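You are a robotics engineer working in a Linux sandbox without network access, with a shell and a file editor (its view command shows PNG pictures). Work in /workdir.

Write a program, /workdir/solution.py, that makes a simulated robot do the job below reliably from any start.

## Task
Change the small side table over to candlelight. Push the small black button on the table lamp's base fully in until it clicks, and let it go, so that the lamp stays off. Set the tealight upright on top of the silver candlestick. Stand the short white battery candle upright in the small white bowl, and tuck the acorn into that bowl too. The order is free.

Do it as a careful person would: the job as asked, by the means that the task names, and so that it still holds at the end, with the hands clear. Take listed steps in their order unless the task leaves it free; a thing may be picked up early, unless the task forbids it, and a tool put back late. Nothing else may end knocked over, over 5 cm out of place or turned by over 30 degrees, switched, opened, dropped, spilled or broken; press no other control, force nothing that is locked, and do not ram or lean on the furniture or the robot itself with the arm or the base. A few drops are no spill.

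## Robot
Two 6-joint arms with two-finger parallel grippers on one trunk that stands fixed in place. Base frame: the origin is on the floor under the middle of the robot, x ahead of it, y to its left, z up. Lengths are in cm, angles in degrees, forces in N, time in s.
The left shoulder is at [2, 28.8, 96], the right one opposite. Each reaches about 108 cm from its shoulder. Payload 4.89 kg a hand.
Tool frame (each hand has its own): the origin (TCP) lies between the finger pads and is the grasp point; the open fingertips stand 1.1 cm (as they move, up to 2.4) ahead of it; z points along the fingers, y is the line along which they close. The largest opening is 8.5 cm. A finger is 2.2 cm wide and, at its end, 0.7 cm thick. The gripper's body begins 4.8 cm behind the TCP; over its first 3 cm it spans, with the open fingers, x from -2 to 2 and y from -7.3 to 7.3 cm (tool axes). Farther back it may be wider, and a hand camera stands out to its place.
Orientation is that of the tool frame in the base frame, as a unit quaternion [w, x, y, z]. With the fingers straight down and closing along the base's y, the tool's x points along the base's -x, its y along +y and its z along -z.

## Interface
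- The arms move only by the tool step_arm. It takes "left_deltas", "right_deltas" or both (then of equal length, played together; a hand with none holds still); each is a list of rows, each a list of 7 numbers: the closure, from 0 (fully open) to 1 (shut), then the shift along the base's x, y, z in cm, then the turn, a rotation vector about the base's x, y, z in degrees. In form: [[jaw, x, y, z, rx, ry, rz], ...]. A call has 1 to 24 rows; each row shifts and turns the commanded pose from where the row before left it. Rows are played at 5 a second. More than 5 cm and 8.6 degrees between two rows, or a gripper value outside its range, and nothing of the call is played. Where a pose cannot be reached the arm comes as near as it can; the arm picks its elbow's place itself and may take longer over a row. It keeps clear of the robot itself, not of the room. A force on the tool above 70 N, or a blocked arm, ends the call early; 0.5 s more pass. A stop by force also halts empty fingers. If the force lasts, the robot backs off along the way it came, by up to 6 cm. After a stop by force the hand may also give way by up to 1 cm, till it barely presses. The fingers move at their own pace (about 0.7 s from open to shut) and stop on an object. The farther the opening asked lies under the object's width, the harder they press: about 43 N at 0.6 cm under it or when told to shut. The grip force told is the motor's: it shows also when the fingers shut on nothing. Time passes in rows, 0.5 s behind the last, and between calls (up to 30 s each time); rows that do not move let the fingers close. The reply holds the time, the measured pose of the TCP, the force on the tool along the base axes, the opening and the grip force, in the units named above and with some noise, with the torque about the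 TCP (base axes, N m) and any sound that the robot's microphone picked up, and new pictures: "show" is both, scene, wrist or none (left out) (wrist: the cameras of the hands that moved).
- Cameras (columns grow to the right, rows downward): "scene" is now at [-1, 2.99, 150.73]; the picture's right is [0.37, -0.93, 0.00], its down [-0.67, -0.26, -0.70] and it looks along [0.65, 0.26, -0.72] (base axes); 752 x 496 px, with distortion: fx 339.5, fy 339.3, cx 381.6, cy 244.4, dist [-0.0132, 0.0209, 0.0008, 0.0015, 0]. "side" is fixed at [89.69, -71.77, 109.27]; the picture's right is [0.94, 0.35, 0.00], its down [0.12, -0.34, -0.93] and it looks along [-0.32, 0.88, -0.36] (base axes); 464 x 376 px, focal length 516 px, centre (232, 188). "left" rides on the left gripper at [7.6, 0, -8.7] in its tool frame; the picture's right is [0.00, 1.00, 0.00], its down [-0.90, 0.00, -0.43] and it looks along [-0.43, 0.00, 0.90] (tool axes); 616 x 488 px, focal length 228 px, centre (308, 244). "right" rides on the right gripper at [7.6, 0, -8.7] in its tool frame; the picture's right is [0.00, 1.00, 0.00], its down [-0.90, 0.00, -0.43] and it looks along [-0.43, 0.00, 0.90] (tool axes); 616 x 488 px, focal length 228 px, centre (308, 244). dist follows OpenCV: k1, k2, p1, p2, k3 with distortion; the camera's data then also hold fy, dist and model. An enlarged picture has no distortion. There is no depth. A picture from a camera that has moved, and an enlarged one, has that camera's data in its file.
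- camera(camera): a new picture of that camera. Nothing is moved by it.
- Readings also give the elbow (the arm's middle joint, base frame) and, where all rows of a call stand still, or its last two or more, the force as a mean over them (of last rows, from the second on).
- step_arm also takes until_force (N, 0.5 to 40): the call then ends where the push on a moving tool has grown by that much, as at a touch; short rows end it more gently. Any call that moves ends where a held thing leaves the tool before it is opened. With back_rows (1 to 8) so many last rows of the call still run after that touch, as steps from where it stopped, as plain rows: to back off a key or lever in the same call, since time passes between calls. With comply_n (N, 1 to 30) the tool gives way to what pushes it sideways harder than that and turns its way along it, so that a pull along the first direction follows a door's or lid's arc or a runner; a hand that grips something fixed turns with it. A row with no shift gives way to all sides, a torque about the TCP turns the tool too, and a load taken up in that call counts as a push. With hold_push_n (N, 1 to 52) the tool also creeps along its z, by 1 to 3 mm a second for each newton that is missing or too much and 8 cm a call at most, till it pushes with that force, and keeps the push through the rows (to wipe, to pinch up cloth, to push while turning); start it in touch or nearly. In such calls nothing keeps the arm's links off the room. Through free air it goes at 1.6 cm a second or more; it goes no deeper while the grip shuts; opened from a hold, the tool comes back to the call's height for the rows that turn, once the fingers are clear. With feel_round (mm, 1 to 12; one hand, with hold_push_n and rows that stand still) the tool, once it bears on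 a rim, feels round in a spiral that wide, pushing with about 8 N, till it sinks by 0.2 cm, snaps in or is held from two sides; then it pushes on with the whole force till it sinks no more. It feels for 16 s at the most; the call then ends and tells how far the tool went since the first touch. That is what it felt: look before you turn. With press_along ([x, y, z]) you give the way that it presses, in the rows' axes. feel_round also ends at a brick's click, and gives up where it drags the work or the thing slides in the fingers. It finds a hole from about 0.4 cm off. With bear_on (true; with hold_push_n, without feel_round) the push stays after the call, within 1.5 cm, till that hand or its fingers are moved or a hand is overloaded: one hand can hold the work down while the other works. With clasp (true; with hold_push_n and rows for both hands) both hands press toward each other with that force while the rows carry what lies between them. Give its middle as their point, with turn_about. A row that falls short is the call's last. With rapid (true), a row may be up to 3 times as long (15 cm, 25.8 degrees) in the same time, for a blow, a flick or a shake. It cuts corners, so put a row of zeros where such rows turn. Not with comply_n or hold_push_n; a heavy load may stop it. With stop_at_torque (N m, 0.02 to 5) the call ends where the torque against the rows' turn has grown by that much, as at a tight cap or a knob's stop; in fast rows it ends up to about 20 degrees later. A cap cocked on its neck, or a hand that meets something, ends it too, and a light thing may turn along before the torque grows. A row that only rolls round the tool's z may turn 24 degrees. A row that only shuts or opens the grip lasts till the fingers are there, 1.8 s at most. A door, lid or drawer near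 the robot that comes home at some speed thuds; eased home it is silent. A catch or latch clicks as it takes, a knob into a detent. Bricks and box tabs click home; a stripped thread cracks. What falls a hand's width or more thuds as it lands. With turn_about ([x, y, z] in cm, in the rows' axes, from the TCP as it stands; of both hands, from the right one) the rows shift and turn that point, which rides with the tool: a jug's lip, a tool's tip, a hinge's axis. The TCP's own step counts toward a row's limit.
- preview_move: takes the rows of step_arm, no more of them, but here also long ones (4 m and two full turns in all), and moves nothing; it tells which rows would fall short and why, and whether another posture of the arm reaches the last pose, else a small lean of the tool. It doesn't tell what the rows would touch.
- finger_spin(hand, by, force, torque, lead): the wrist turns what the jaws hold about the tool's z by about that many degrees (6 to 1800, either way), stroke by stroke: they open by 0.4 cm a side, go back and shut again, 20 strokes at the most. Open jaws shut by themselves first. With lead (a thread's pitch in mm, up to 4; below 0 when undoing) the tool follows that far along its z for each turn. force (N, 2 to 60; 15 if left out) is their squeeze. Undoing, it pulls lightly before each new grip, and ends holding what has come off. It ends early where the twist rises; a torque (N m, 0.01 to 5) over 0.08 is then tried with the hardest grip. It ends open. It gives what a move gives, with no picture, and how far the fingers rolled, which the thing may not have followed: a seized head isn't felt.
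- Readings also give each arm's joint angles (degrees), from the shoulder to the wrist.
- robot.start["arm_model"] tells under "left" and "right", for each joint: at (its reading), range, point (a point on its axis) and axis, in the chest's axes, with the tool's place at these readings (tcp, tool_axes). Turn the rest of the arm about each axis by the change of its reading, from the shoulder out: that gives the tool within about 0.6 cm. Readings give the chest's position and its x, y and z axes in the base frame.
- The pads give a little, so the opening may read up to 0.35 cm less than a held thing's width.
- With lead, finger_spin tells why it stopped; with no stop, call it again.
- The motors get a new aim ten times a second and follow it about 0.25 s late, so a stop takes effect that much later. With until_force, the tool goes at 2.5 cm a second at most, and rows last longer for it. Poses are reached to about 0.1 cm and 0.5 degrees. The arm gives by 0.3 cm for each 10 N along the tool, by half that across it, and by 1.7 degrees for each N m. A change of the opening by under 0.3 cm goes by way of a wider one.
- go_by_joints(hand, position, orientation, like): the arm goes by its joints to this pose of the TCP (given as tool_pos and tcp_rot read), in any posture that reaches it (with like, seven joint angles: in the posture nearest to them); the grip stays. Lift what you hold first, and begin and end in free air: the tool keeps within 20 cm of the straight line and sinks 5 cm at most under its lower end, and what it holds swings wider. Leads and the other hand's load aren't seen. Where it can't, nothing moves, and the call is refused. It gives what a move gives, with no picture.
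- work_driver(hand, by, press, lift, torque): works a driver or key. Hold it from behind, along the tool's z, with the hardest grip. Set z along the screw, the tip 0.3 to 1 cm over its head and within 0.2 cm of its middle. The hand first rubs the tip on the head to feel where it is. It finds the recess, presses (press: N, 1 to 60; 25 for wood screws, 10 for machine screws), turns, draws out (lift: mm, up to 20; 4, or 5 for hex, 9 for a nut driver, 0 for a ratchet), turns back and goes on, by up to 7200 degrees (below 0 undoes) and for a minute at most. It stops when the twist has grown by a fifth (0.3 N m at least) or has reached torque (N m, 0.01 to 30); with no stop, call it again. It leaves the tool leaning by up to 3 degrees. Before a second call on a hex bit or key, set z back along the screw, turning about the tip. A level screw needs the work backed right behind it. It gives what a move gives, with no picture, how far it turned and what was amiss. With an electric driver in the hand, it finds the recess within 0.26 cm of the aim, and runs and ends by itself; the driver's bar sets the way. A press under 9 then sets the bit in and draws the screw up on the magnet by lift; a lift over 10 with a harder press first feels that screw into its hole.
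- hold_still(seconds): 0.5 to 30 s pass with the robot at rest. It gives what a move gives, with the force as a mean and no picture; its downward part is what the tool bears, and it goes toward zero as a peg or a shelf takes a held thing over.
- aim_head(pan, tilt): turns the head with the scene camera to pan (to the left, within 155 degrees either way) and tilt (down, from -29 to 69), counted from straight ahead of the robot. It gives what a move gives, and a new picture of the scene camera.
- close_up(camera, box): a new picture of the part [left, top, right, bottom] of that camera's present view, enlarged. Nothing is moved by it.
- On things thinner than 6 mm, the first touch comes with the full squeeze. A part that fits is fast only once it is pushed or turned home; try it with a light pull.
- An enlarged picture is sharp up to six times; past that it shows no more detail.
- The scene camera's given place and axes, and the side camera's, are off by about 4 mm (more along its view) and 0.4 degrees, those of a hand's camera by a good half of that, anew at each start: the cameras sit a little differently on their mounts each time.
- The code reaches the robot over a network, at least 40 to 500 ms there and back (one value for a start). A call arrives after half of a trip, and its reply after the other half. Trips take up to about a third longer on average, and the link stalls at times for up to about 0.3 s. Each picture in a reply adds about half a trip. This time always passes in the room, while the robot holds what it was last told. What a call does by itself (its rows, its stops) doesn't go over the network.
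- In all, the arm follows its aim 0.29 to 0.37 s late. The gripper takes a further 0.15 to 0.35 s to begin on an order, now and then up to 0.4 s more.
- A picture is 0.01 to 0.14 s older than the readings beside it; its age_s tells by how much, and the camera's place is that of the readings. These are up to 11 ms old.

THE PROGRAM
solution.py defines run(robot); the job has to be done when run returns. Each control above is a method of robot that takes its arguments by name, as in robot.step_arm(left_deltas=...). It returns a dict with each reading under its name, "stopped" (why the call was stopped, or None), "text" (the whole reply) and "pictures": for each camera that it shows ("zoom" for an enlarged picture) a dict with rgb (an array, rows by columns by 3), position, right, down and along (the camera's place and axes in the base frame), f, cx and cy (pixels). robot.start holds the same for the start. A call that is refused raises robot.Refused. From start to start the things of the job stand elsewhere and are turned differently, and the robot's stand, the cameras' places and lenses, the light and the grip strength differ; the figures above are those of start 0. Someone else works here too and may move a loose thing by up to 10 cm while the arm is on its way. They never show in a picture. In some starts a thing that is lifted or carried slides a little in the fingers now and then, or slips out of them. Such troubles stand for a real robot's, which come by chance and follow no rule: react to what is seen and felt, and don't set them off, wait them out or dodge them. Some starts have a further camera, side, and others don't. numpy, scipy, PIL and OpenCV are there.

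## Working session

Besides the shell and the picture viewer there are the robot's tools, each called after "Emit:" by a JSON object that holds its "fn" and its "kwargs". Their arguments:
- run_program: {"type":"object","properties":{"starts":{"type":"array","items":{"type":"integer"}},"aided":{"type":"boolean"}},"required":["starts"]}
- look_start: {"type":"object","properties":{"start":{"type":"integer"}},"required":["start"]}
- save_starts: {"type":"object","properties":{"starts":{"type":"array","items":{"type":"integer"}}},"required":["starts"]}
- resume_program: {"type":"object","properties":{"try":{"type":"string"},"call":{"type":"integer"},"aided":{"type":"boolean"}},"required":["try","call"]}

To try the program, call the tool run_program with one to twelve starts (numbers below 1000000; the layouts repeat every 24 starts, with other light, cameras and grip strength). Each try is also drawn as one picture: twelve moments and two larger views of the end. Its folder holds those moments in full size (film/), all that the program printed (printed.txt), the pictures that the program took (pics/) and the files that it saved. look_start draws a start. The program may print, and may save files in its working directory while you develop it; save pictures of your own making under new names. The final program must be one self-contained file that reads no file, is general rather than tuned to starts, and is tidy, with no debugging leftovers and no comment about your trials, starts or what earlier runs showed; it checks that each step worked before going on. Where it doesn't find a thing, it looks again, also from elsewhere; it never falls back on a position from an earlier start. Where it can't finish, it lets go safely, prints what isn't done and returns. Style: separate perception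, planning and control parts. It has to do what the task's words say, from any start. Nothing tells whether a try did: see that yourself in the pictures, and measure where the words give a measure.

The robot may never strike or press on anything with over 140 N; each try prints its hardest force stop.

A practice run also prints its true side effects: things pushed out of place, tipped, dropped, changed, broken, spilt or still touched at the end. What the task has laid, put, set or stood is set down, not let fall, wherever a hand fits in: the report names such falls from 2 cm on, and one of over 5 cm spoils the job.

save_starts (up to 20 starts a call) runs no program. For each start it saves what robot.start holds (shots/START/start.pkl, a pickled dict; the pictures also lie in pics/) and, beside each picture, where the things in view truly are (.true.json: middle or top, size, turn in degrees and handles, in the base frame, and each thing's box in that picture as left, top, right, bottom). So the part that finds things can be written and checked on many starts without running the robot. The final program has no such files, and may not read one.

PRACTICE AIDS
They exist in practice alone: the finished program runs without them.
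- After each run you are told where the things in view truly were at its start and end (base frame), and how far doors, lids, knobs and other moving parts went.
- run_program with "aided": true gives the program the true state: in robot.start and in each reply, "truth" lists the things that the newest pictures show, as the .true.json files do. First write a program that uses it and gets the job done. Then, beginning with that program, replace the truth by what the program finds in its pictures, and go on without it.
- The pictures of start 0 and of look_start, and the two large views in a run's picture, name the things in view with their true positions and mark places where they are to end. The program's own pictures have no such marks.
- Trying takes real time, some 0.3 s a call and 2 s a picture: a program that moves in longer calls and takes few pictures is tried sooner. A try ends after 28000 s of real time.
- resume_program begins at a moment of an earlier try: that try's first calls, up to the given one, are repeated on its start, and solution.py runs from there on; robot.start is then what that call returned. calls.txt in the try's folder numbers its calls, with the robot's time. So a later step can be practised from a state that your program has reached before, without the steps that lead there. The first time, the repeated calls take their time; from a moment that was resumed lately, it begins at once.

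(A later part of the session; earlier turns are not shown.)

```bash
cd /workdir/dev; cat p0_head.py p3_ctrl.py
```

```text
"""Change the side table over to candlelight.

Lengths are in cm, angles in degrees and forces in N, all in the base frame.
A hand pose is (x, y, z, yaw, lean): the fingers point down, are turned by yaw
about the vertical and lean about the line along which they close; a positive
lean tips the wrist toward the side that carries the camera.
"""
from contextlib import suppress
from dataclasses import dataclass, field
from functools import lru_cache
from itertools import product

import cv2
import numpy as np
from scipy import ndimage, sparse
from scipy.optimize import least_squares
from scipy.sparse.csgraph import dijkstra
from scipy.spatial import ConvexHull
from scipy.spatial.transform import Rotation

UP = np.array([0.0, 0.0, 1.0])

# Outlines of the things: radius and height above the foot.
OUTLINES = {
    "bowl": [(0, 0), (3.0, 0), (5.0, 1.5), (5.8, 2.7), (6.2, 5.1), (5.8, 5.1),
             (5.4, 2.8), (4.6, 1.7), (2.9, 0.5), (0, 0.4)],
    "candle": [(0, 0.55), (2.8, 0.55), (2.8, 0), (3.0, 0), (3.0, 7.4), (0.5, 7.4), (0.5, 8.6),
               (0, 9.9)],
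    "tealight": [(0, 0), (1.9, 0), (1.9, 1.7), (0, 1.7)],
    "acorn": [(0, 0), (0.8, 0), (1.2, 0.9), (1.05, 1.8), (0.7, 2.6), (0, 3.1)],
    "candlestick": [(0, 0), (4.5, 0), (4.5, 0.5), (1.3, 1.7), (1.4, 5.3), (0.8, 8.0),
                    (1.6, 11.2), (1.6, 13.5), (2.1, 13.7), (2.1, 14.0), (0, 14.0)],
    "lamp": [(0, 0), (8.0, 0), (8.0, 1.0), (5.4, 2.9), (2.4, 5.3), (2.4, 12.5), (7.0, 19.5),
             (8.3, 23.0), (7.0, 27.5), (5.2, 31.0), (5.2, 38.0), (20.9, 38.0), (20.9, 62.0),
             (0, 67.0)],
    "button": [(0, 0), (0.8, 0), (0.8, 0.95), (0.62, 1.2), (0, 1.2)],
}

# How the loose things rest on their side: their tilt and the height of their middle.
LYING = {"candle": (90, 3.0), "acorn": (101, 1.05), "tealight": (90, 1.9)}

# What goes where, in the order of the work.
SUPPORTS = {"candle": "bowl", "acorn": "bowl", "tealight": "candlestick"}
BOWL_FLOOR = 0.4


class Trouble(Exception):
    """A step did not go as planned."""


class OutOfReach(Trouble):
    """A thing lies where the hand cannot grip it."""


# ---------------------------------------------------------------------------
# Geometry
# ---------------------------------------------------------------------------

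def unit(v):
    v = np.asarray(v, float)
    return v / np.maximum(np.linalg.norm(v, axis=-1, keepdims=True), 1e-9)


def heading(degrees):
    a = np.radians(degrees)
    return np.stack([np.cos(a), np.sin(a), np.zeros_like(a)], -1)


def azimuth(v):
    return float(np.degrees(np.arctan2(v[1], v[0])))


def tool_axes(pose):
    """Rotation matrix (or matrices) of the tool at hand pose(s)."""
    pose = np.asarray(pose, float)
    angles = np.stack([pose[..., 3], 180.0 - pose[..., 4]], -1)
    return Rotation.from_euler("ZY", angles, degrees=True).as_matrix()


def shifted(pose, shift):
    return np.asarray(pose, float) + np.r_[shift, 0.0, 0.0]


def turn_between(a, b):
    return abs((a - b + 180) % 360 - 180)


def poses_with(point, places, turns):
    """Hand poses that bring a point of the tool frame to each place, at each yaw and lean."""
    poses = np.array([[*place, *turn] for place, turn in product(places, turns)], float)
    poses[:, :3] -= tool_axes(poses) @ point
    return poses


def subdivide(way, cm, degrees):
    """Poses along the waypoints, at most so far apart, the first one included."""
    poses = [np.asarray(way[0], float)]
    for goal in way[1:]:
        start = poses[-1]
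        step = goal - start
        n = int(np.ceil(max(np.linalg.norm(step[:3]) / cm, np.linalg.norm(step[3:]) / degrees)))
        poses.extend(start + step * (i + 1) / n for i in range(n))
    return np.array(poses)


def table_grid(centre, radius, step):
    """Points at the centre's height that lie within radius of it."""
    line = np.arange(-radius, radius + step, step)
    x, y = np.meshgrid(line, line)
    near = np.hypot(x, y) <= radius
    return centre + np.column_stack([x[near], y[near], np.zeros(near.sum())])


def tip_ahead(opening):
    """How far the fingertips stand ahead of the TCP."""
    return np.sqrt(5.75 ** 2 - (opening / 2 - 0.57) ** 2) - 3.32


@lru_cache(maxsize=None)
def hand_spheres(opening):
    """Spheres (x, y, z, radius) in the tool frame that cover the hand; the pads come first."""
    tip, face = tip_ahead(opening), opening / 2
    inner = np.array([face + 0.75, tip - 4.45])
    outer = inner + [1.8, -0.65]
    crank = np.array([6.2, -8.7]) + (1 - opening / 8.5) * np.array([-0.7, 2.35])

    def bar(a, b, count, xs, radius):
        return [(x, side * y, z, radius) for y, z in np.linspace(a, b, count)
                for x in xs for side in (-1, 1)]

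    pads = bar((face + 0.37, tip - 0.3), (face + 0.37, tip - 3.4), 6, (-0.8, 0, 0.8), 0.4)
    links = (bar((face + 0.9, tip - 3.4), outer, 4, (-0.7, 0.7), 0.75)
             + bar(inner, (1.3, -7.7), 5, (-1.35, 0, 1.35), 0.65)
             + bar(outer, crank, 4, (-0.6, 0.6), 0.75))
    body = [(0, -2, -8.4, 2.3), (0, 2, -8.4, 2.3), (0, 0, -10.5, 4.0), (0, 0, -13.5, 4.2),
            (5.8, 0, -11.2, 1.2), (8.1, 0, -9.8, 2.2)]
    return np.array(pads + links + body), len(pads)


@lru_cache(maxsize=None)
def distance_table(name, cell=0.05, border=8.0):
    """Signed distance to a thing's outline over (height, radius)."""
    outline = np.array(OUTLINES[name], float)
    width, height = np.ceil((outline.max(0) + [border, 2 * border]) / cell).astype(int)
    solid = np.zeros((height, width), np.uint8)
    cv2.fillPoly(solid, [np.round((outline + [0, border]) / cell).astype(np.int32)], 1)
    outside = cv2.distanceTransform(1 - solid, cv2.DIST_L2, 5)
    inside = cv2.distanceTransform(solid, cv2.DIST_L2, 5)
    return (outside - inside) * cell, cell, border


@dataclass
class Thing:
    """A round thing: the middle of its foot and the direction of its axis."""
    name: str
    foot: np.ndarray
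    axis: np.ndarray = field(default_factory=UP.copy)

    @property
    def height(self):
        return max(z for _, z in OUTLINES[self.name])

    @property
    def radius(self):
        return max(r for r, _ in OUTLINES[self.name])

    @property
    def middle(self):
        return self.at(self.height / 2)

    @property
    def tilt(self):
        return float(np.degrees(np.arccos(np.clip(self.axis[2], -1, 1))))

    def at(self, height):
        return self.foot + height * self.axis

    def end_for_end(self, length):
        """The thing turned over so that its body, of this length, fills the same place."""
        return Thing(self.name, self.at(length), -self.axis)

    def seen_from(self, position, axes):
        """The thing in the frame of a tool at this position, with these axes."""
        return Thing(self.name, (self.foot - position) @ axes, self.axis @ axes)

    def carried_to(self, position, axes):
        """A thing given in the tool frame, when the tool is there."""
        return Thing(self.name, position + axes @ self.foot, axes @ self.axis)

    def distance(self, points):
        table, cell, border = distance_table(self.name)
        offset = points - self.foot
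        along = offset @ self.axis
        out = np.sqrt(np.maximum((offset ** 2).sum(-1) - along ** 2, 0))
        row, column = (along + border) / cell, out / cell
        i = np.clip(row, 0, table.shape[0] - 1).astype(int)
        j = np.clip(column, 0, table.shape[1] - 1).astype(int)
        return table[i, j] + np.maximum(np.hypot(row - i, column - j) - 1.5, 0) * cell

    def shell(self):
        """Points on the thing's surface."""
        across = unit(np.cross(self.axis, [1, 0, 0] if abs(self.axis[0]) < 0.9 else [0, 1, 0]))
        turn = np.radians(np.arange(0, 360, 30))[:, None]
        ring = np.cos(turn) * across + np.sin(turn) * np.cross(self.axis, across)
        return np.vstack([self.at(z) + r * ring for r, z in OUTLINES[self.name]])


@dataclass
class World:
    """What is known of the table: its height and the things on it.

    unseen: the things that the last survey did not show. fallen: those that have left the fingers.
    """
    level: float = None
    things: dict = field(default_factory=dict)
    unseen: set = field(default_factory=set)
    fallen: set = field(default_factory=set)
    button: Thing = None
    borders: np.ndarray = None

    @property
    def centre(self):
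        return np.r_[np.mean([thing.foot[:2] for thing in self.things.values()], 0), self.level]

    def has(self, *names):
        return all(name in self.things and name not in self.unseen for name in names)

    def others(self, *names):
        return [thing for name, thing in self.things.items() if name not in names]

    def toward_lamp(self, point):
        return azimuth(self.things["lamp"].foot - point)

    def mark_table(self):
        """Takes the ground between the things' feet as the part known to be table."""
        ring = heading(np.arange(0.0, 360.0, 30.0))
        feet = [thing.foot + OUTLINES[name][1][0] * ring for name, thing in self.things.items()]
        self.borders = ConvexHull(np.vstack(feet)[:, :2]).equations

    def inland(self, points):
        """How far points lie inside the known table."""
        return -(points[..., :2] @ self.borders[:, :2].T + self.borders[:, 2]).max(-1)

    def in_bowl(self, name):
        """Whether a loose thing is in the bowl, in whatever way."""
        if name not in SUPPORTS or name not in self.things:
            return False
        return np.linalg.norm((self.things[name].middle - self.things["bowl"].foot)[:2]) < 5.0

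    def in_place(self, name):
        """Whether a thing is where the job wants it."""
        if not self.has(name, SUPPORTS[name]):
            return False
        thing, support = self.things[name], self.things[SUPPORTS[name]]
        offset = thing.middle - support.foot
        out, up = np.linalg.norm(offset[:2]), offset[2]
        if name == "acorn":
            return out < 5.0 and up < 4.6
        if name == "candle":
            return out < 1.2 and up < 6.0 and thing.tilt < 6
        return out < 0.6 and up > support.height and thing.tilt < 6

# ---------------------------------------------------------------------------
# Control
# ---------------------------------------------------------------------------

class Arm:
    """Moves one hand through poses and reports what it feels."""

    FULL_OPENING = 8.5

    def __init__(self, robot, hand):
        self.robot, self.hand = robot, hand
        self.reply = robot.start
        self.closure = float(np.clip(1 - self.opening / self.FULL_OPENING, 0, 1))
        self.yaw = 0.0

    @property
    def position(self):
        return np.array(self.reply[self.hand + "_tool_pos"], float)

    @property
    def axes(self):
        w, x, y, z = self.reply[self.hand + "_tcp_rot"]
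        return Rotation.from_quat([x, y, z, w]).as_matrix()

    @property
    def pose(self):
        axes = self.axes
        yaw = self.yaw + (azimuth(axes[:, 1]) - 90 - self.yaw + 180) % 360 - 180
        lean = np.degrees(np.arctan2(axes[:, 2] @ heading(yaw), -axes[2, 2]))
        return np.r_[self.position, yaw, lean]

    @property
    def opening(self):
        return float(self.reply[self.hand + "_opening"])

    def play(self, rows, **options):
        """Plays up to 24 rows of shift and turn; tells why they were stopped, or None."""
        rows = [[self.closure, *map(float, row)] for row in rows]
        self.reply = self.robot.step_arm(**{self.hand + "_deltas": rows}, show="none", **options)
        self.yaw = self.pose[3]
        return self.reply["stopped"]

    def follow(self, way, cm=3.0, degrees=7.0, **options):
        """Goes through the waypoints; tells why it was stopped, or None."""
        poses = subdivide([self.pose, *way], cm, degrees)[1:]
        for first in range(0, len(poses), 24):
            part = poses[first:first + 24]
            places = np.vstack([self.position, part[:, :3]])
            turns = Rotation.from_matrix(np.concatenate([self.axes[None], tool_axes(part)]))
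            steps = (turns[1:] * turns[:-1].inv()).as_rotvec(degrees=True)
            self.yaw = part[:, 3].mean()
            stopped = self.play(np.hstack([np.diff(places, axis=0), steps]), **options)
            if stopped:
                return stopped
        return None

    def go(self, way, **options):
        stopped = self.follow(way, **options)
        if stopped:
            raise Trouble(f"the arm was stopped: {stopped}")
        if np.linalg.norm(self.position - way[-1][:3]) > 1.5:
            raise Trouble("the arm fell short of its goal")

    def settle(self, pose):
        """Takes out what is left between the hand and pose."""
        for _ in range(2):
            error = self.pose - pose
            if np.linalg.norm(error[:3]) > 0.08 or np.abs(error[3:]).max() > 0.5:
                self.go([pose])

    def press_down(self, force):
        """Pushes down by up to 2.5 cm, until the force has grown by so much, and holds it."""
        rows = np.zeros((23, 6))
        rows[:, 2] = [-0.1] * 21 + [-0.35, 0.0]
        self.play(rows, until_force=force, back_rows=2)

    def set_opening(self, opening):
        self.closure = float(np.clip(1 - opening / self.FULL_OPENING, 0, 1))
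        self.play(np.zeros((4, 6)))
```

```bash
cd /workdir/dev; cat p1_see.py
```

```text
# ---------------------------------------------------------------------------
# Perception
# ---------------------------------------------------------------------------

@dataclass(frozen=True)
class Look:
    """How a thing shows in pictures.

    rims: (radius, height, faces up, contrast, samples) of its circular edges.
    flanks: (radius, height, radius, height, contrast, samples) of its sides.
    A contrast of 1 is brighter inside than outside; 0 may be either.
    step: the spacing of a search. sure: the quality from which a find is believed.
    contour: (radius, height) along a rounded part that is brighter than all around it.
    """
    channel: str
    rims: tuple
    flanks: tuple
    step: float
    sure: float
    contour: tuple = ()


LOOKS = {
    "bowl": Look("light", ((6.2, 5.05, True, 1, 64),), (), 0.7, 0.75),
    "candle": Look("light", ((3.0, 7.4, True, 1, 40), (2.99, 0.55, False, 0, 24)),
                   ((3.02, 1.0, 3.02, 7.0, 0, 8),), 0.5, 0.65),
    "tealight": Look("light", ((1.9, 1.7, True, 1, 40),), (), 0.35, 0.8),
    "acorn": Look("amber", (), (), 0.35, 0.68,
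                  ((1.0, 0.95), (1.12, 1.6), (0.97, 2.25), (0.87, 2.47), (0.59, 2.83), (0, 3.15))),
    "candlestick": Look("light", ((2.12, 14.02, True, 0, 32), (1.15, 14.02, True, 0, 16),
                                  (4.45, 0.32, True, 0, 40)),
                        ((1.56, 11.3, 1.56, 13.0, 0, 2), (0.65, 8.3, 1.4, 11.1, 0, 4)), 0.45, 0.55),
    "lamp": Look("red", ((8.0, 0.0, False, 0, 48), (8.0, 1.0, True, 0, 48)),
                 ((1.8, 10.0, 2.1, 13.0, 0, 4), (2.3, 5.3, 1.7, 7.3, 0, 3)), 0.7, 0.6),
    "button": Look("light", ((0.67, 1.2, True, 1, 16),), ((0.8, 0.1, 0.8, 0.9, 1, 4),), 0.2, 0.55),
}
LYING_CANDLE = Look("light", ((3.0, 7.4, True, 0, 28), (2.99, 0.55, False, 0, 24)),
                    ((3.02, 1.0, 3.02, 7.0, 0, 12), (0.45, 8.4, 0.1, 9.7, 0, 5)), 0.5, 0.65)


def light_of(rgb, channel):
    """A picture's brightness, redness or amber tint on a logarithmic scale."""
    red, green, blue = np.moveaxis(np.asarray(rgb, np.float32), -1, 0)
    if channel == "amber":
        red, green, blue = np.log(red + 15), np.log(green + 15), np.log(blue + 15)
        return 2.0 * (green - blue) + 0.5 * (red - green)
    return np.log((red if channel == "red" else (red + green + blue) / 3) + 15)


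class View:
    """A picture with its camera, and the spheres of the hand that hide part of it."""

    def __init__(self, picture, hand=None):
        self.rgb = np.asarray(picture["rgb"])
        self.given_position = np.array(picture["position"], float)
        self.given_axes = np.array([picture[k] for k in ("right", "down", "along")], float)
        self.position, self.axes = self.given_position, self.given_axes
        self.focal = np.array([picture["f"], picture.get("fy", picture["f"])], float)
        self.centre = np.array([picture["cx"], picture["cy"]], float) - 0.5
        self.dist = picture.get("dist")
        self.size = np.array(self.rgb.shape[1::-1])
        self.cache = {}
        self.reach = None if hand is None else self.hand_depths(hand)

    def corrected(self, mount):
        """Allows for a camera that sits off its given place (shift and turn in its own axes)."""
        self.position = self.given_position + mount[:3] @ self.given_axes
        self.axes = Rotation.from_rotvec(mount[3:], degrees=True).as_matrix().T @ self.given_axes
        return self

    def hand_depths(self, spheres):
        """For every fourth pixel, how far the view reaches before it meets the hand."""
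        pixels = np.stack(np.meshgrid(*(np.arange(1.5, n + 2, 4) for n in self.size)), -1)
        flat = (pixels - self.centre) / self.focal
        rays = unit(np.dstack([flat, np.ones(flat.shape[:2])]) @ self.axes)
        offsets = spheres[:, :3] - self.position
        along = rays @ offsets.T
        miss = (offsets ** 2).sum(1) - along ** 2
        return np.where((miss < (spheres[:, 3] + 0.2) ** 2) & (along > 0), along, np.inf).min(2)

    def project(self, points):
        """Pixels of points, and how many pixels a centimetre spans there."""
        local = (points - self.position) @ self.axes.T
        depth = np.maximum(local[..., 2], 0.5)
        flat = local[..., :2] / depth[..., None]
        if self.dist is not None:
            k1, k2, p1, p2, k3 = self.dist
            x, y, r = flat[..., 0], flat[..., 1], (flat ** 2).sum(-1)
            gain = 1 + r * (k1 + r * (k2 + r * k3))
            flat = np.stack([x * gain + 2 * p1 * x * y + p2 * (r + 2 * x * x),
                             y * gain + p1 * (r + 2 * y * y) + 2 * p2 * x * y], -1)
        return flat * self.focal + self.centre, self.focal[0] / depth

    def shows(self, points):
        """Which points lie in the picture and are not behind the hand."""
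        pixels, _ = self.project(points)
        shown = ((pixels > 2) & (pixels < self.size - 3)).all(-1)
        if self.reach is not None:
            cell = (np.clip(pixels, 0, self.size - 1) / 4).astype(int)
            distance = np.linalg.norm(points - self.position, axis=-1)
            shown &= distance < self.reach[cell[..., 1], cell[..., 0]]
        return shown

    def layer(self, channel, blur):
        """The blurred channel and its slopes, in steps of one blur width."""
        blur = 2 ** (np.round(2 * np.log2(max(blur, 1.0))) / 2)
        if (channel, blur) not in self.cache:
            image = cv2.GaussianBlur(light_of(self.rgb, channel), (0, 0), blur)
            down, right = np.gradient(image * np.float32(blur))
            self.cache[channel, blur] = np.dstack([right, down, image])
        return self.cache[channel, blur]

    def sample(self, channel, blur, pixels):
        """Slope to the right, slope downward and value at pixels."""
        places = np.clip(pixels, -9, 9999).astype(np.float32).reshape(len(pixels), -1, 2)
        values = cv2.remap(self.layer(channel, blur), places, None, cv2.INTER_LINEAR,
                           borderMode=cv2.BORDER_REPLICATE)
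        return values.reshape(*pixels.shape[:-1], 3)


def edges_of(name, feet, axis, view):
    """Where a thing's edges would show, for each of several feet.

    Gives the points, the normals (pointing outward) of the planes through camera and edge,
    which points face the camera, and the contrast expected at each.
    """
    look = LYING_CANDLE if name == "candle" and axis[2] < 0.7 else LOOKS[name]
    if look.contour:
        return contour_of(name, feet, axis, view)
    if name == "tealight" and axis @ (view.position - feet.mean(0)) < 0:
        feet, axis = feet + OUTLINES[name][-1][1] * axis, -axis
    to_eye = view.position - feet
    above = (to_eye @ axis)[:, None]
    flat = to_eye - above * axis
    away = np.maximum(np.linalg.norm(flat, axis=1, keepdims=True), 1e-3)
    front = (flat / away)[:, None]
    side = np.cross(axis, front)
    parts = []

    def add(r, z, angle, slope, facing, contrast):
        radial = np.cos(angle)[..., None] * front + np.sin(angle)[..., None] * side
        points = feet[:, None] + np.reshape(z, (-1, 1)) * axis + np.reshape(r, (-1, 1)) * radial
        along = np.cross(axis, radial) if slope is None else axis + slope * radial
        normal = unit(np.cross(points - view.position, along))
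        normal *= np.sign((normal * radial).sum(-1, keepdims=True))
        parts.append((points, normal, facing, np.full(facing.shape, contrast)))

    for r, z, up, contrast, count in look.rims:
        angle = np.linspace(0, 2 * np.pi, count, endpoint=False)[None]
        add(r, z, angle, None, ((above > z) == up) | (away * np.cos(angle) > r), contrast)
    for r0, z0, r1, z1, contrast, count in look.flanks:
        share = (np.arange(count) + 0.5) / count
        r, z, slope = r0 + share * (r1 - r0), z0 + share * (z1 - z0), (r1 - r0) / (z1 - z0)
        cosine = (r + slope * (above - z)) / away
        for sign in (-1, 1):
            add(r, z, sign * np.arccos(np.clip(cosine, -1, 1)), slope, abs(cosine) < 1, contrast)
    return [np.concatenate(column, 1) for column in zip(*parts)]


def contour_of(name, feet, axis, view):
    """As edges_of, for a rounded thing: its outermost points all round the line of sight."""
    r, z = np.array(LOOKS[name].contour).T
    sight = unit(feet + z.mean() * axis - view.position)[:, None]
    right = unit(np.cross(view.axes[1], sight))
    angle = np.linspace(0, 2 * np.pi, 28, endpoint=False)[:, None]
    normals = np.cos(angle) * right + np.sin(angle) * np.cross(sight, right)
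    rise = (normals @ axis)[..., None]
    out = normals - rise * axis
    corner = np.argmax(np.linalg.norm(out, axis=-1, keepdims=True) * r + rise * z, -1)[..., None]
    points = feet[:, None] + z[corner] * axis + r[corner] * unit(out)
    return points, normals, np.ones(points.shape[:2], bool), np.ones(points.shape[:2])


def hidden(points, eye, things):
    """Which points one of the things hides from the eye."""
    steps = np.arange(0.5, 24.0, 0.3)[:, None]
    rays = points[:, None] + steps * unit(eye - points)[:, None]
    short = steps[:, 0] < np.linalg.norm(eye - points, axis=1, keepdims=True)
    blocked = np.zeros(len(points), bool)
    for thing in things:
        blocked |= ((thing.distance(rays) < -0.12) & short).any(1)
    return blocked


def agreement(name, view, points, normals, contrast, width):
    """From -1 to 1: how well the picture shows an edge of that direction at each point."""
    pixels, scale = view.project(points)
    across = unit(normals @ view.axes[:2].T)
    slope = view.sample(LOOKS[name].channel, width * np.median(scale), pixels)[..., :2]
    square = (slope ** 2).sum(-1)
    falling = -(slope * across).sum(-1)
    soft = square + 0.025 ** 2
    return np.where(contrast == 0, (2 * falling ** 2 - square) / soft, falling * abs(falling) / soft)


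def rough_scores(name, feet, axis, view):
    """How well the thing's outline suits the picture at each of many feet."""
    scores = np.zeros(len(feet))
    middle = feet + axis * max(z for _, z in OUTLINES[name][:-1]) / 2
    inside = np.flatnonzero(view.shows(feet) | view.shows(middle))
    for first in range(0, len(inside), 4000):
        part = inside[first:first + 4000]
        points, normals, facing, contrast = edges_of(name, feet[part], axis, view)
        fit = agreement(name, view, points, normals, contrast, 0.5 * LOOKS[name].step)
        scores[part] = (fit * (facing & view.shows(points))).sum(1) / (facing.sum(1) + 1)
    return scores


def visible_edges(thing, view, others):
    """The thing's edge points that nothing hides, and their share of all that face the camera."""
    points, normals, facing, contrast = (
        column[0] for column in edges_of(thing.name, thing.foot[None], thing.axis, view))
    keep = facing & view.shows(points)
    keep[keep] = ~hidden(points[keep], view.position, [thing, *others])
    return points[keep], normals[keep], contrast[keep], keep.sum() / max(facing.sum(), 1)


def match_edges(thing, view, others, span):
    """Finds the picture's edge within span of each edge point.

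    Gives the points, the normals of the planes in which the edges were seen, and weights.
    """
    points, normals, contrast, _ = visible_edges(thing, view, others)
    if len(points) < 4:
        return np.zeros((0, 3)), np.zeros((0, 3)), np.zeros(0)
    offsets = np.linspace(-span, span, 25)
    pixels, scale = view.project(points[:, None] + offsets[:, None] * normals[:, None])
    slope = view.sample(LOOKS[thing.name].channel, 0.2 * span * np.median(scale), pixels)[..., :2]
    falling = -(slope * unit(normals @ view.axes[:2].T)[:, None]).sum(-1)
    falling = np.where(contrast[:, None] == 0, abs(falling), np.maximum(falling, 0))
    strength = falling ** 3 / ((slope ** 2).sum(-1) + 1e-6)
    peak = (strength[:, 1:-1] >= strength[:, :-2]) & (strength[:, 1:-1] >= strength[:, 2:])
    merit = peak * strength[:, 1:-1] * (1 - 0.6 * (offsets[1:-1] / span) ** 2)
    best = merit.argmax(1) + 1
    low, top, high = (strength[np.arange(len(points)), best + k] for k in (-1, 0, 1))
    between = np.clip(0.5 * (high - low) / np.maximum(2 * top - low - high, 1e-9), -0.5, 0.5)
    found = points + (offsets[best] + between * span / 12)[:, None] * normals
    rays = unit(found - view.position)
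    planes = unit(normals - (normals * rays).sum(1, keepdims=True) * rays)
    return points, planes, peak.any(1) * top ** 2 / (top ** 2 + 0.03 ** 2)


def quality(thing, views, others=()):
    """Mean agreement of the thing's visible edges with the pictures; less if few are visible."""
    fits, seen = [np.zeros(1)], 0.0
    for view in views:
        points, normals, contrast, share = visible_edges(thing, view, others)
        if len(points):
            width = min(0.1, 0.3 * LOOKS[thing.name].step)
            fits.append(agreement(thing.name, view, points, normals, contrast, width))
            seen += share
    return float(np.concatenate(fits).mean() * min(1.0, seen / 0.5))


def best_of(things, views, others=()):
    """Which of several poses of a thing suits the views best, and its quality."""
    return max(((thing, quality(thing, views, others)) for thing in things),
               key=lambda pair: pair[1], default=(None, 0.0))


ON_TABLE = np.eye(6)[[0, 1, 5]]
IN_SPACE = np.eye(6)[:3]
ANY_POSE = np.eye(6)


def refine(thing, views, others=(), freedom=ON_TABLE, span=0.6):
    """Moves a thing until its edges meet those in the pictures.

    Each row of freedom is an allowed motion: a shift and a turn about the thing's middle.
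    """
    for width in span * np.array([1, 1, 0.6, 0.4, 0.3, 0.25]):
        width = max(width, 0.12)
        middle = thing.middle
        rates, errors, weights = [], [], []
        for view in views:
            points, planes, weight = match_edges(thing, view, others, width)
            rates.append(np.hstack([planes, np.cross(points - middle, planes)]) @ freedom.T)
            errors.append((planes * (view.position - points)).sum(1))
            weights.append(weight)
        rates, errors, weights = np.vstack(rates), np.hstack(errors), np.hstack(weights)
        step = np.zeros(len(freedom))
        for _ in range(5):
            trust = weights / (1 + ((errors - rates @ step) / (0.3 * width)) ** 2)
            normal = (rates.T * trust) @ rates + 0.02 * np.eye(len(freedom))
            step = np.linalg.solve(normal, (rates.T * trust) @ errors)
        motion = step @ freedom
        axis = Rotation.from_rotvec(motion[3:]).apply(thing.axis)
        thing = Thing(thing.name, middle + motion[:3] - axis * thing.height / 2, axis)
    return thing


def search(name, views, poses, others=(), freedom=ON_TABLE, tries=4):
    """The best fit of a thing, and its quality, starting from poses: pairs of feet and an axis."""
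    starts = []
    for feet, axis in poses:
        many = Thing(name, feet, axis)
        free = [other.distance(many.middle) > 0 for other in others if other.radius > many.radius]
        feet = feet[np.all(free, 0)] if free else feet
        scores = sum(rough_scores(name, feet, axis, view) for view in views)
        for _ in range(min(tries, len(feet))):
            best = np.argmax(scores)
            starts.append((scores[best], Thing(name, feet[best], axis)))
            scores[np.linalg.norm(feet - feet[best], axis=1) < 3.5 * LOOKS[name].step] = -np.inf
    starts.sort(key=lambda start: -start[0])
    fits = [refine(thing, views, others, freedom, 1.3 * LOOKS[name].step)
            for _, thing in starts[:tries]]
    return best_of(fits, views, others)


def confirm(thing, views, others):
    """The thing as the views show it at about its known place, or None."""
    seen, fit = best_of([refine(thing, views, others, ON_TABLE, 0.5), thing], views, others)
    return seen if fit > LOOKS[thing.name].sure - 0.15 else None


def find(name, views, poses, others, freedom=ON_TABLE, tries=4):
    """The thing as the views surely show it near one of the poses, or None."""
    thing, fit = search(name, views, poses, others, freedom, tries)
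    return thing if fit > LOOKS[name].sure else None


def wick_contrast(tealight, views, others):
    """How dark the wick shows on the wax at best; a middling value if no view faces it."""
    spots = table_grid(np.zeros(3), 0.55, 0.04)[:, :2]
    wick, contrasts = tealight.at(tealight.height + 0.15), []
    for view in views:
        points = wick + spots @ view.axes[:2]
        facing = unit(view.position - wick) @ tealight.axis > 0.4
        if facing and view.shows(points).all() and not hidden(points, view.position, others).any():
            light = view.sample("light", 1.0, view.project(points)[0])[:, 2]
            contrasts.append(np.median(light) - light.min())
    return max(contrasts, default=0.1)


def right_way_round(thing, views, others):
    """A candle or tealight, turned end for end if its flame or wick is at the other end."""
    if thing.name == "tealight":
        return max(thing, thing.end_for_end(thing.height),
                   key=lambda one: wick_contrast(one, views, others))
    if thing.name == "candle" and thing.tilt > 45:
        return best_of([thing, thing.end_for_end(7.95)], views, others)[0]
    return thing


def around(thing, radius):
    """Poses of a thing that is shifted on its support by up to radius."""
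    return [(table_grid(thing.foot, radius, LOOKS[thing.name].step), thing.axis)]


def tipped(name, middles, tilts):
    """Poses of a thing with its middle at any of these points, tipped so far to any side."""
    axes = [np.cos(tilt) * UP + np.sin(tilt) * heading(side) for tilt in np.radians(tilts)
            for side in np.linspace(0, 360, 1 + int(15 * np.sin(tilt)), endpoint=False)]
    return [(middles - axis * Thing(name, middles).height / 2, axis) for axis in axes]


def calibrate(views, things):
    """How the hand camera truly sits, and the table's height, from views of upright things."""
    sightings = []
    for view, (index, thing) in product(views, enumerate(things)):
        others = [other for other in things if other is not thing]
        (feet, axis), = around(thing, 3.5)
        feet = np.vstack([feet + lift * UP for lift in (-1.6, 0.0, 1.6)])
        seen = find(thing.name, [view], [(feet, axis)], others, IN_SPACE, tries=2)
        if seen is not None:
            points, planes, weight = match_edges(seen, view, others, 0.2)
            sightings.append((view, index, points - seen.foot, planes @ view.axes.T, weight))
    if len(sightings) < 5:
        raise Trouble("too few things seen to calibrate the hand camera")

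    def errors(values):
        mount, level, places = values[:6], values[6], values[7:].reshape(-1, 2)
        parts = [mount * 0.1]
        for view, index, points, planes, weight in sightings:
            view.corrected(mount)
            points = points + np.r_[places[index], level] - view.position
            parts.append(weight * ((planes @ view.axes) * points).sum(1))
        return np.concatenate(parts)

    first = np.r_[np.zeros(6), things[0].foot[2], np.ravel([thing.foot[:2] for thing in things])]
    values = least_squares(errors, first, loss="soft_l1", f_scale=0.1).x
    values = least_squares(errors, values, loss="cauchy", f_scale=0.05).x
    for view in views:
        view.corrected(values[:6])
    return values[:6], float(values[6])


class Eyes:
    """Takes pictures and keeps what is known of the world up to date."""

    NAMES = ("bowl", "lamp", "candlestick", "candle", "tealight", "acorn")
    BUTTON_FOOT = 2.7

    def __init__(self, robot, arm, world):
        self.robot, self.arm, self.world = robot, arm, world
        self.lens = View(robot.start["pictures"][arm.hand])
        self.offset = (self.lens.position - arm.position) @ arm.axes
        self.facing = self.lens.axes @ arm.axes
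        self.mount = None

    def enlarged(self, camera, view, centre, radius):
        pixel, scale = view.project(centre)
        half = np.clip(scale * radius / view.size[1], 1 / 12, 1 / 2) * view.size
        pixel = np.clip(pixel, half, view.size - half)
        box = [int(edge) for edge in np.r_[pixel - half, pixel + half]]
        return self.robot.close_up(camera=camera, box=box)["pictures"]["zoom"]

    def hand_view(self, centre=None, radius=None):
        """A view from the hand camera; with a centre, enlarged to so far round it."""
        arm = self.arm
        if centre is None:
            picture = self.robot.camera(camera=arm.hand)["pictures"][arm.hand]
        else:
            self.lens.position = arm.position + arm.axes @ self.offset
            self.lens.axes = self.facing @ arm.axes.T
            picture = self.enlarged(arm.hand, self.lens, centre, radius)
        spheres = hand_spheres(round(arm.opening, 1))[0][:-2].copy()
        spheres[:, :3] = arm.position + spheres[:, :3] @ arm.axes.T
        view = View(picture, spheres)
        return view if self.mount is None else view.corrected(self.mount)

    def find_table(self):
        """Finds the table and roughly what stands on it, with the head camera."""
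        for pan, tilt in ((5, 50), (-10, 42), (30, 45), (-40, 45), (5, 30)):
            view = View(self.robot.aim_head(pan=pan, tilt=tilt)["pictures"]["scene"])
            along = view.axes[2]
            centres = [view.position + along * (level - view.position[2]) / along[2]
                       for level in range(42, 86, 6)]
            poses = [(table_grid(centre, 45.0, 1.0), UP) for centre in centres]
            bowl = find("bowl", [view], poses, (), IN_SPACE, tries=8)
            if bowl is None:
                continue
            views = [View(self.enlarged("scene", view, bowl.foot, 27.0))]
            bowl = refine(bowl, views, (), IN_SPACE, 1.0)
            things = {"bowl": bowl}
            for name in self.NAMES[1:]:
                poses = [(table_grid(bowl.foot, 36.0, LOOKS[name].step), UP)]
                thing = find(name, views, poses, list(things.values()))
                if thing is not None:
                    things[name] = thing
            if "lamp" in things and len(things) > 3:
                self.world.level, self.world.things = bowl.foot[2], things
                return
        raise Trouble("the table with the lamp and the bowl was not found")

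    def resting_poses(self, name):
        """The ways in which a thing may be at rest, likely ones first, with their freedoms."""
        world, step = self.world, LOOKS[name].step
        known = world.things.get(name)
        if known is not None:
            yield around(known, 2.5), ANY_POSE if world.in_bowl(name) else ON_TABLE
        table = table_grid(world.centre, 30.0, step)
        yield [(table, UP)], ON_TABLE
        if name not in SUPPORTS:
            return
        support = world.things.get(SUPPORTS[name])
        if support is not None and name == "tealight":
            yield [(table_grid(support.at(support.height), 1.5, step), UP)], ON_TABLE
        elif support is not None:
            middles = np.vstack([table_grid(support.at(height), 4.5, step)
                                 for height in np.arange(1.5, 6.0, 1.5 * step)])
            yield tipped(name, middles, range(0, 121, 30)), ANY_POSE
        tilt, height = LYING[name]
        yield tipped(name, table + height * UP, [tilt]), ON_TABLE

    def locate(self, name, views, others):
        """The thing in the pose that suits the views best, or None."""
        sure = LOOKS[name].sure
        best = (None, sure - 0.1)
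        may_lie = name in SUPPORTS and not self.world.in_place(name)
        for poses, freedom in self.resting_poses(name):
            best = max(best, search(name, views, poses, others, freedom), key=lambda fit: fit[1])
            if best[1] > sure + 0.1 * may_lie:
                break
        thing = best[0]
        if thing is not None and name in self.world.fallen:
            thing = right_way_round(thing, views, others)
        return thing

    def map_table(self, views, names):
        """Locates the named things in views from several sides; gives those not seen."""
        world = self.world
        if len(views) < 2:
            raise Trouble("too few views of the table")
        if self.mount is None:
            self.mount, world.level = calibrate(views, world.others("lamp", "acorn"))
            for thing in world.things.values():
                thing.foot[2] = world.level
        missing = []
        for name in names:
            thing = self.locate(name, views, world.others(name, *missing))
            if thing is None:
                missing.append(name)
            else:
                world.things[name] = thing
        return missing

    def find_button(self, views):
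        lamp = self.world.things["lamp"]
        feet = table_grid(lamp.at(self.BUTTON_FOOT), lamp.radius - 1.0, LOOKS["button"].step)
        feet = feet[np.linalg.norm(feet[:, :2] - lamp.foot[:2], axis=1) > 3.5]
        return find("button", views, [(feet, UP)], self.world.others("lamp"))

    def check(self, view, focus, held=None):
        """Compares the known things with a view; tells whether one has moved.

        Those in focus have to be seen unless they are hidden, and are measured anew.
        """
        moved = False
        for name, thing in list(self.world.things.items()):
            others = self.world.others(name) + ([held] if held else [])
            if visible_edges(thing, view, others)[3] < (0.3 if name in focus else 0.7):
                continue
            seen = confirm(thing, [view], others) or find(name, [view], around(thing, 13.0), others)
            if seen is None and name in focus:
                raise Trouble(f"the {name} is not to be seen where it was")
            shift = 0.0 if seen is None else np.linalg.norm(seen.shell() - thing.shell(), axis=1).max()
            if shift > (0.25 if name in focus else 1.0):
                self.world.things[name] = seen
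                moved |= shift > 0.7
        return moved

    def measure_load(self, view, load):
        """How a held thing has slid and tipped between the pads, if the view shows it."""
        position, axes = self.arm.position, self.arm.axes
        freedom = np.eye(6)[[0, 2, 4]] @ np.kron(np.eye(2), axes.T)
        held = load.carried_to(position, axes)
        starts = [Thing(held.name, held.foot - slide * UP, held.axis) for slide in range(4)]
        seen, fit = best_of([refine(start, [view], (), freedom, 1.2) for start in starts], [view])
        return seen.seen_from(position, axes) if fit > LOOKS[load.name].sure - 0.1 else load

    def shade_brightness(self):
        """How bright the inside of the lamp's shade is, seen from the head."""
        view = View(self.robot.camera(camera="scene")["pictures"]["scene"])
        lamp = self.world.things["lamp"]
        far_side = heading(azimuth(lamp.foot - view.position) + np.arange(-40.0, 41.0, 5.0))
        points = np.vstack([lamp.at(height) + 19.0 * far_side for height in (50, 53, 56)])
        pixels = view.project(points[view.shows(points)])[0].astype(int)
        if len(pixels) == 0:
            raise Trouble("the lamp's shade is out of sight")
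        return float(np.median(view.rgb[pixels[:, 1], pixels[:, 0]].mean(1)))
```

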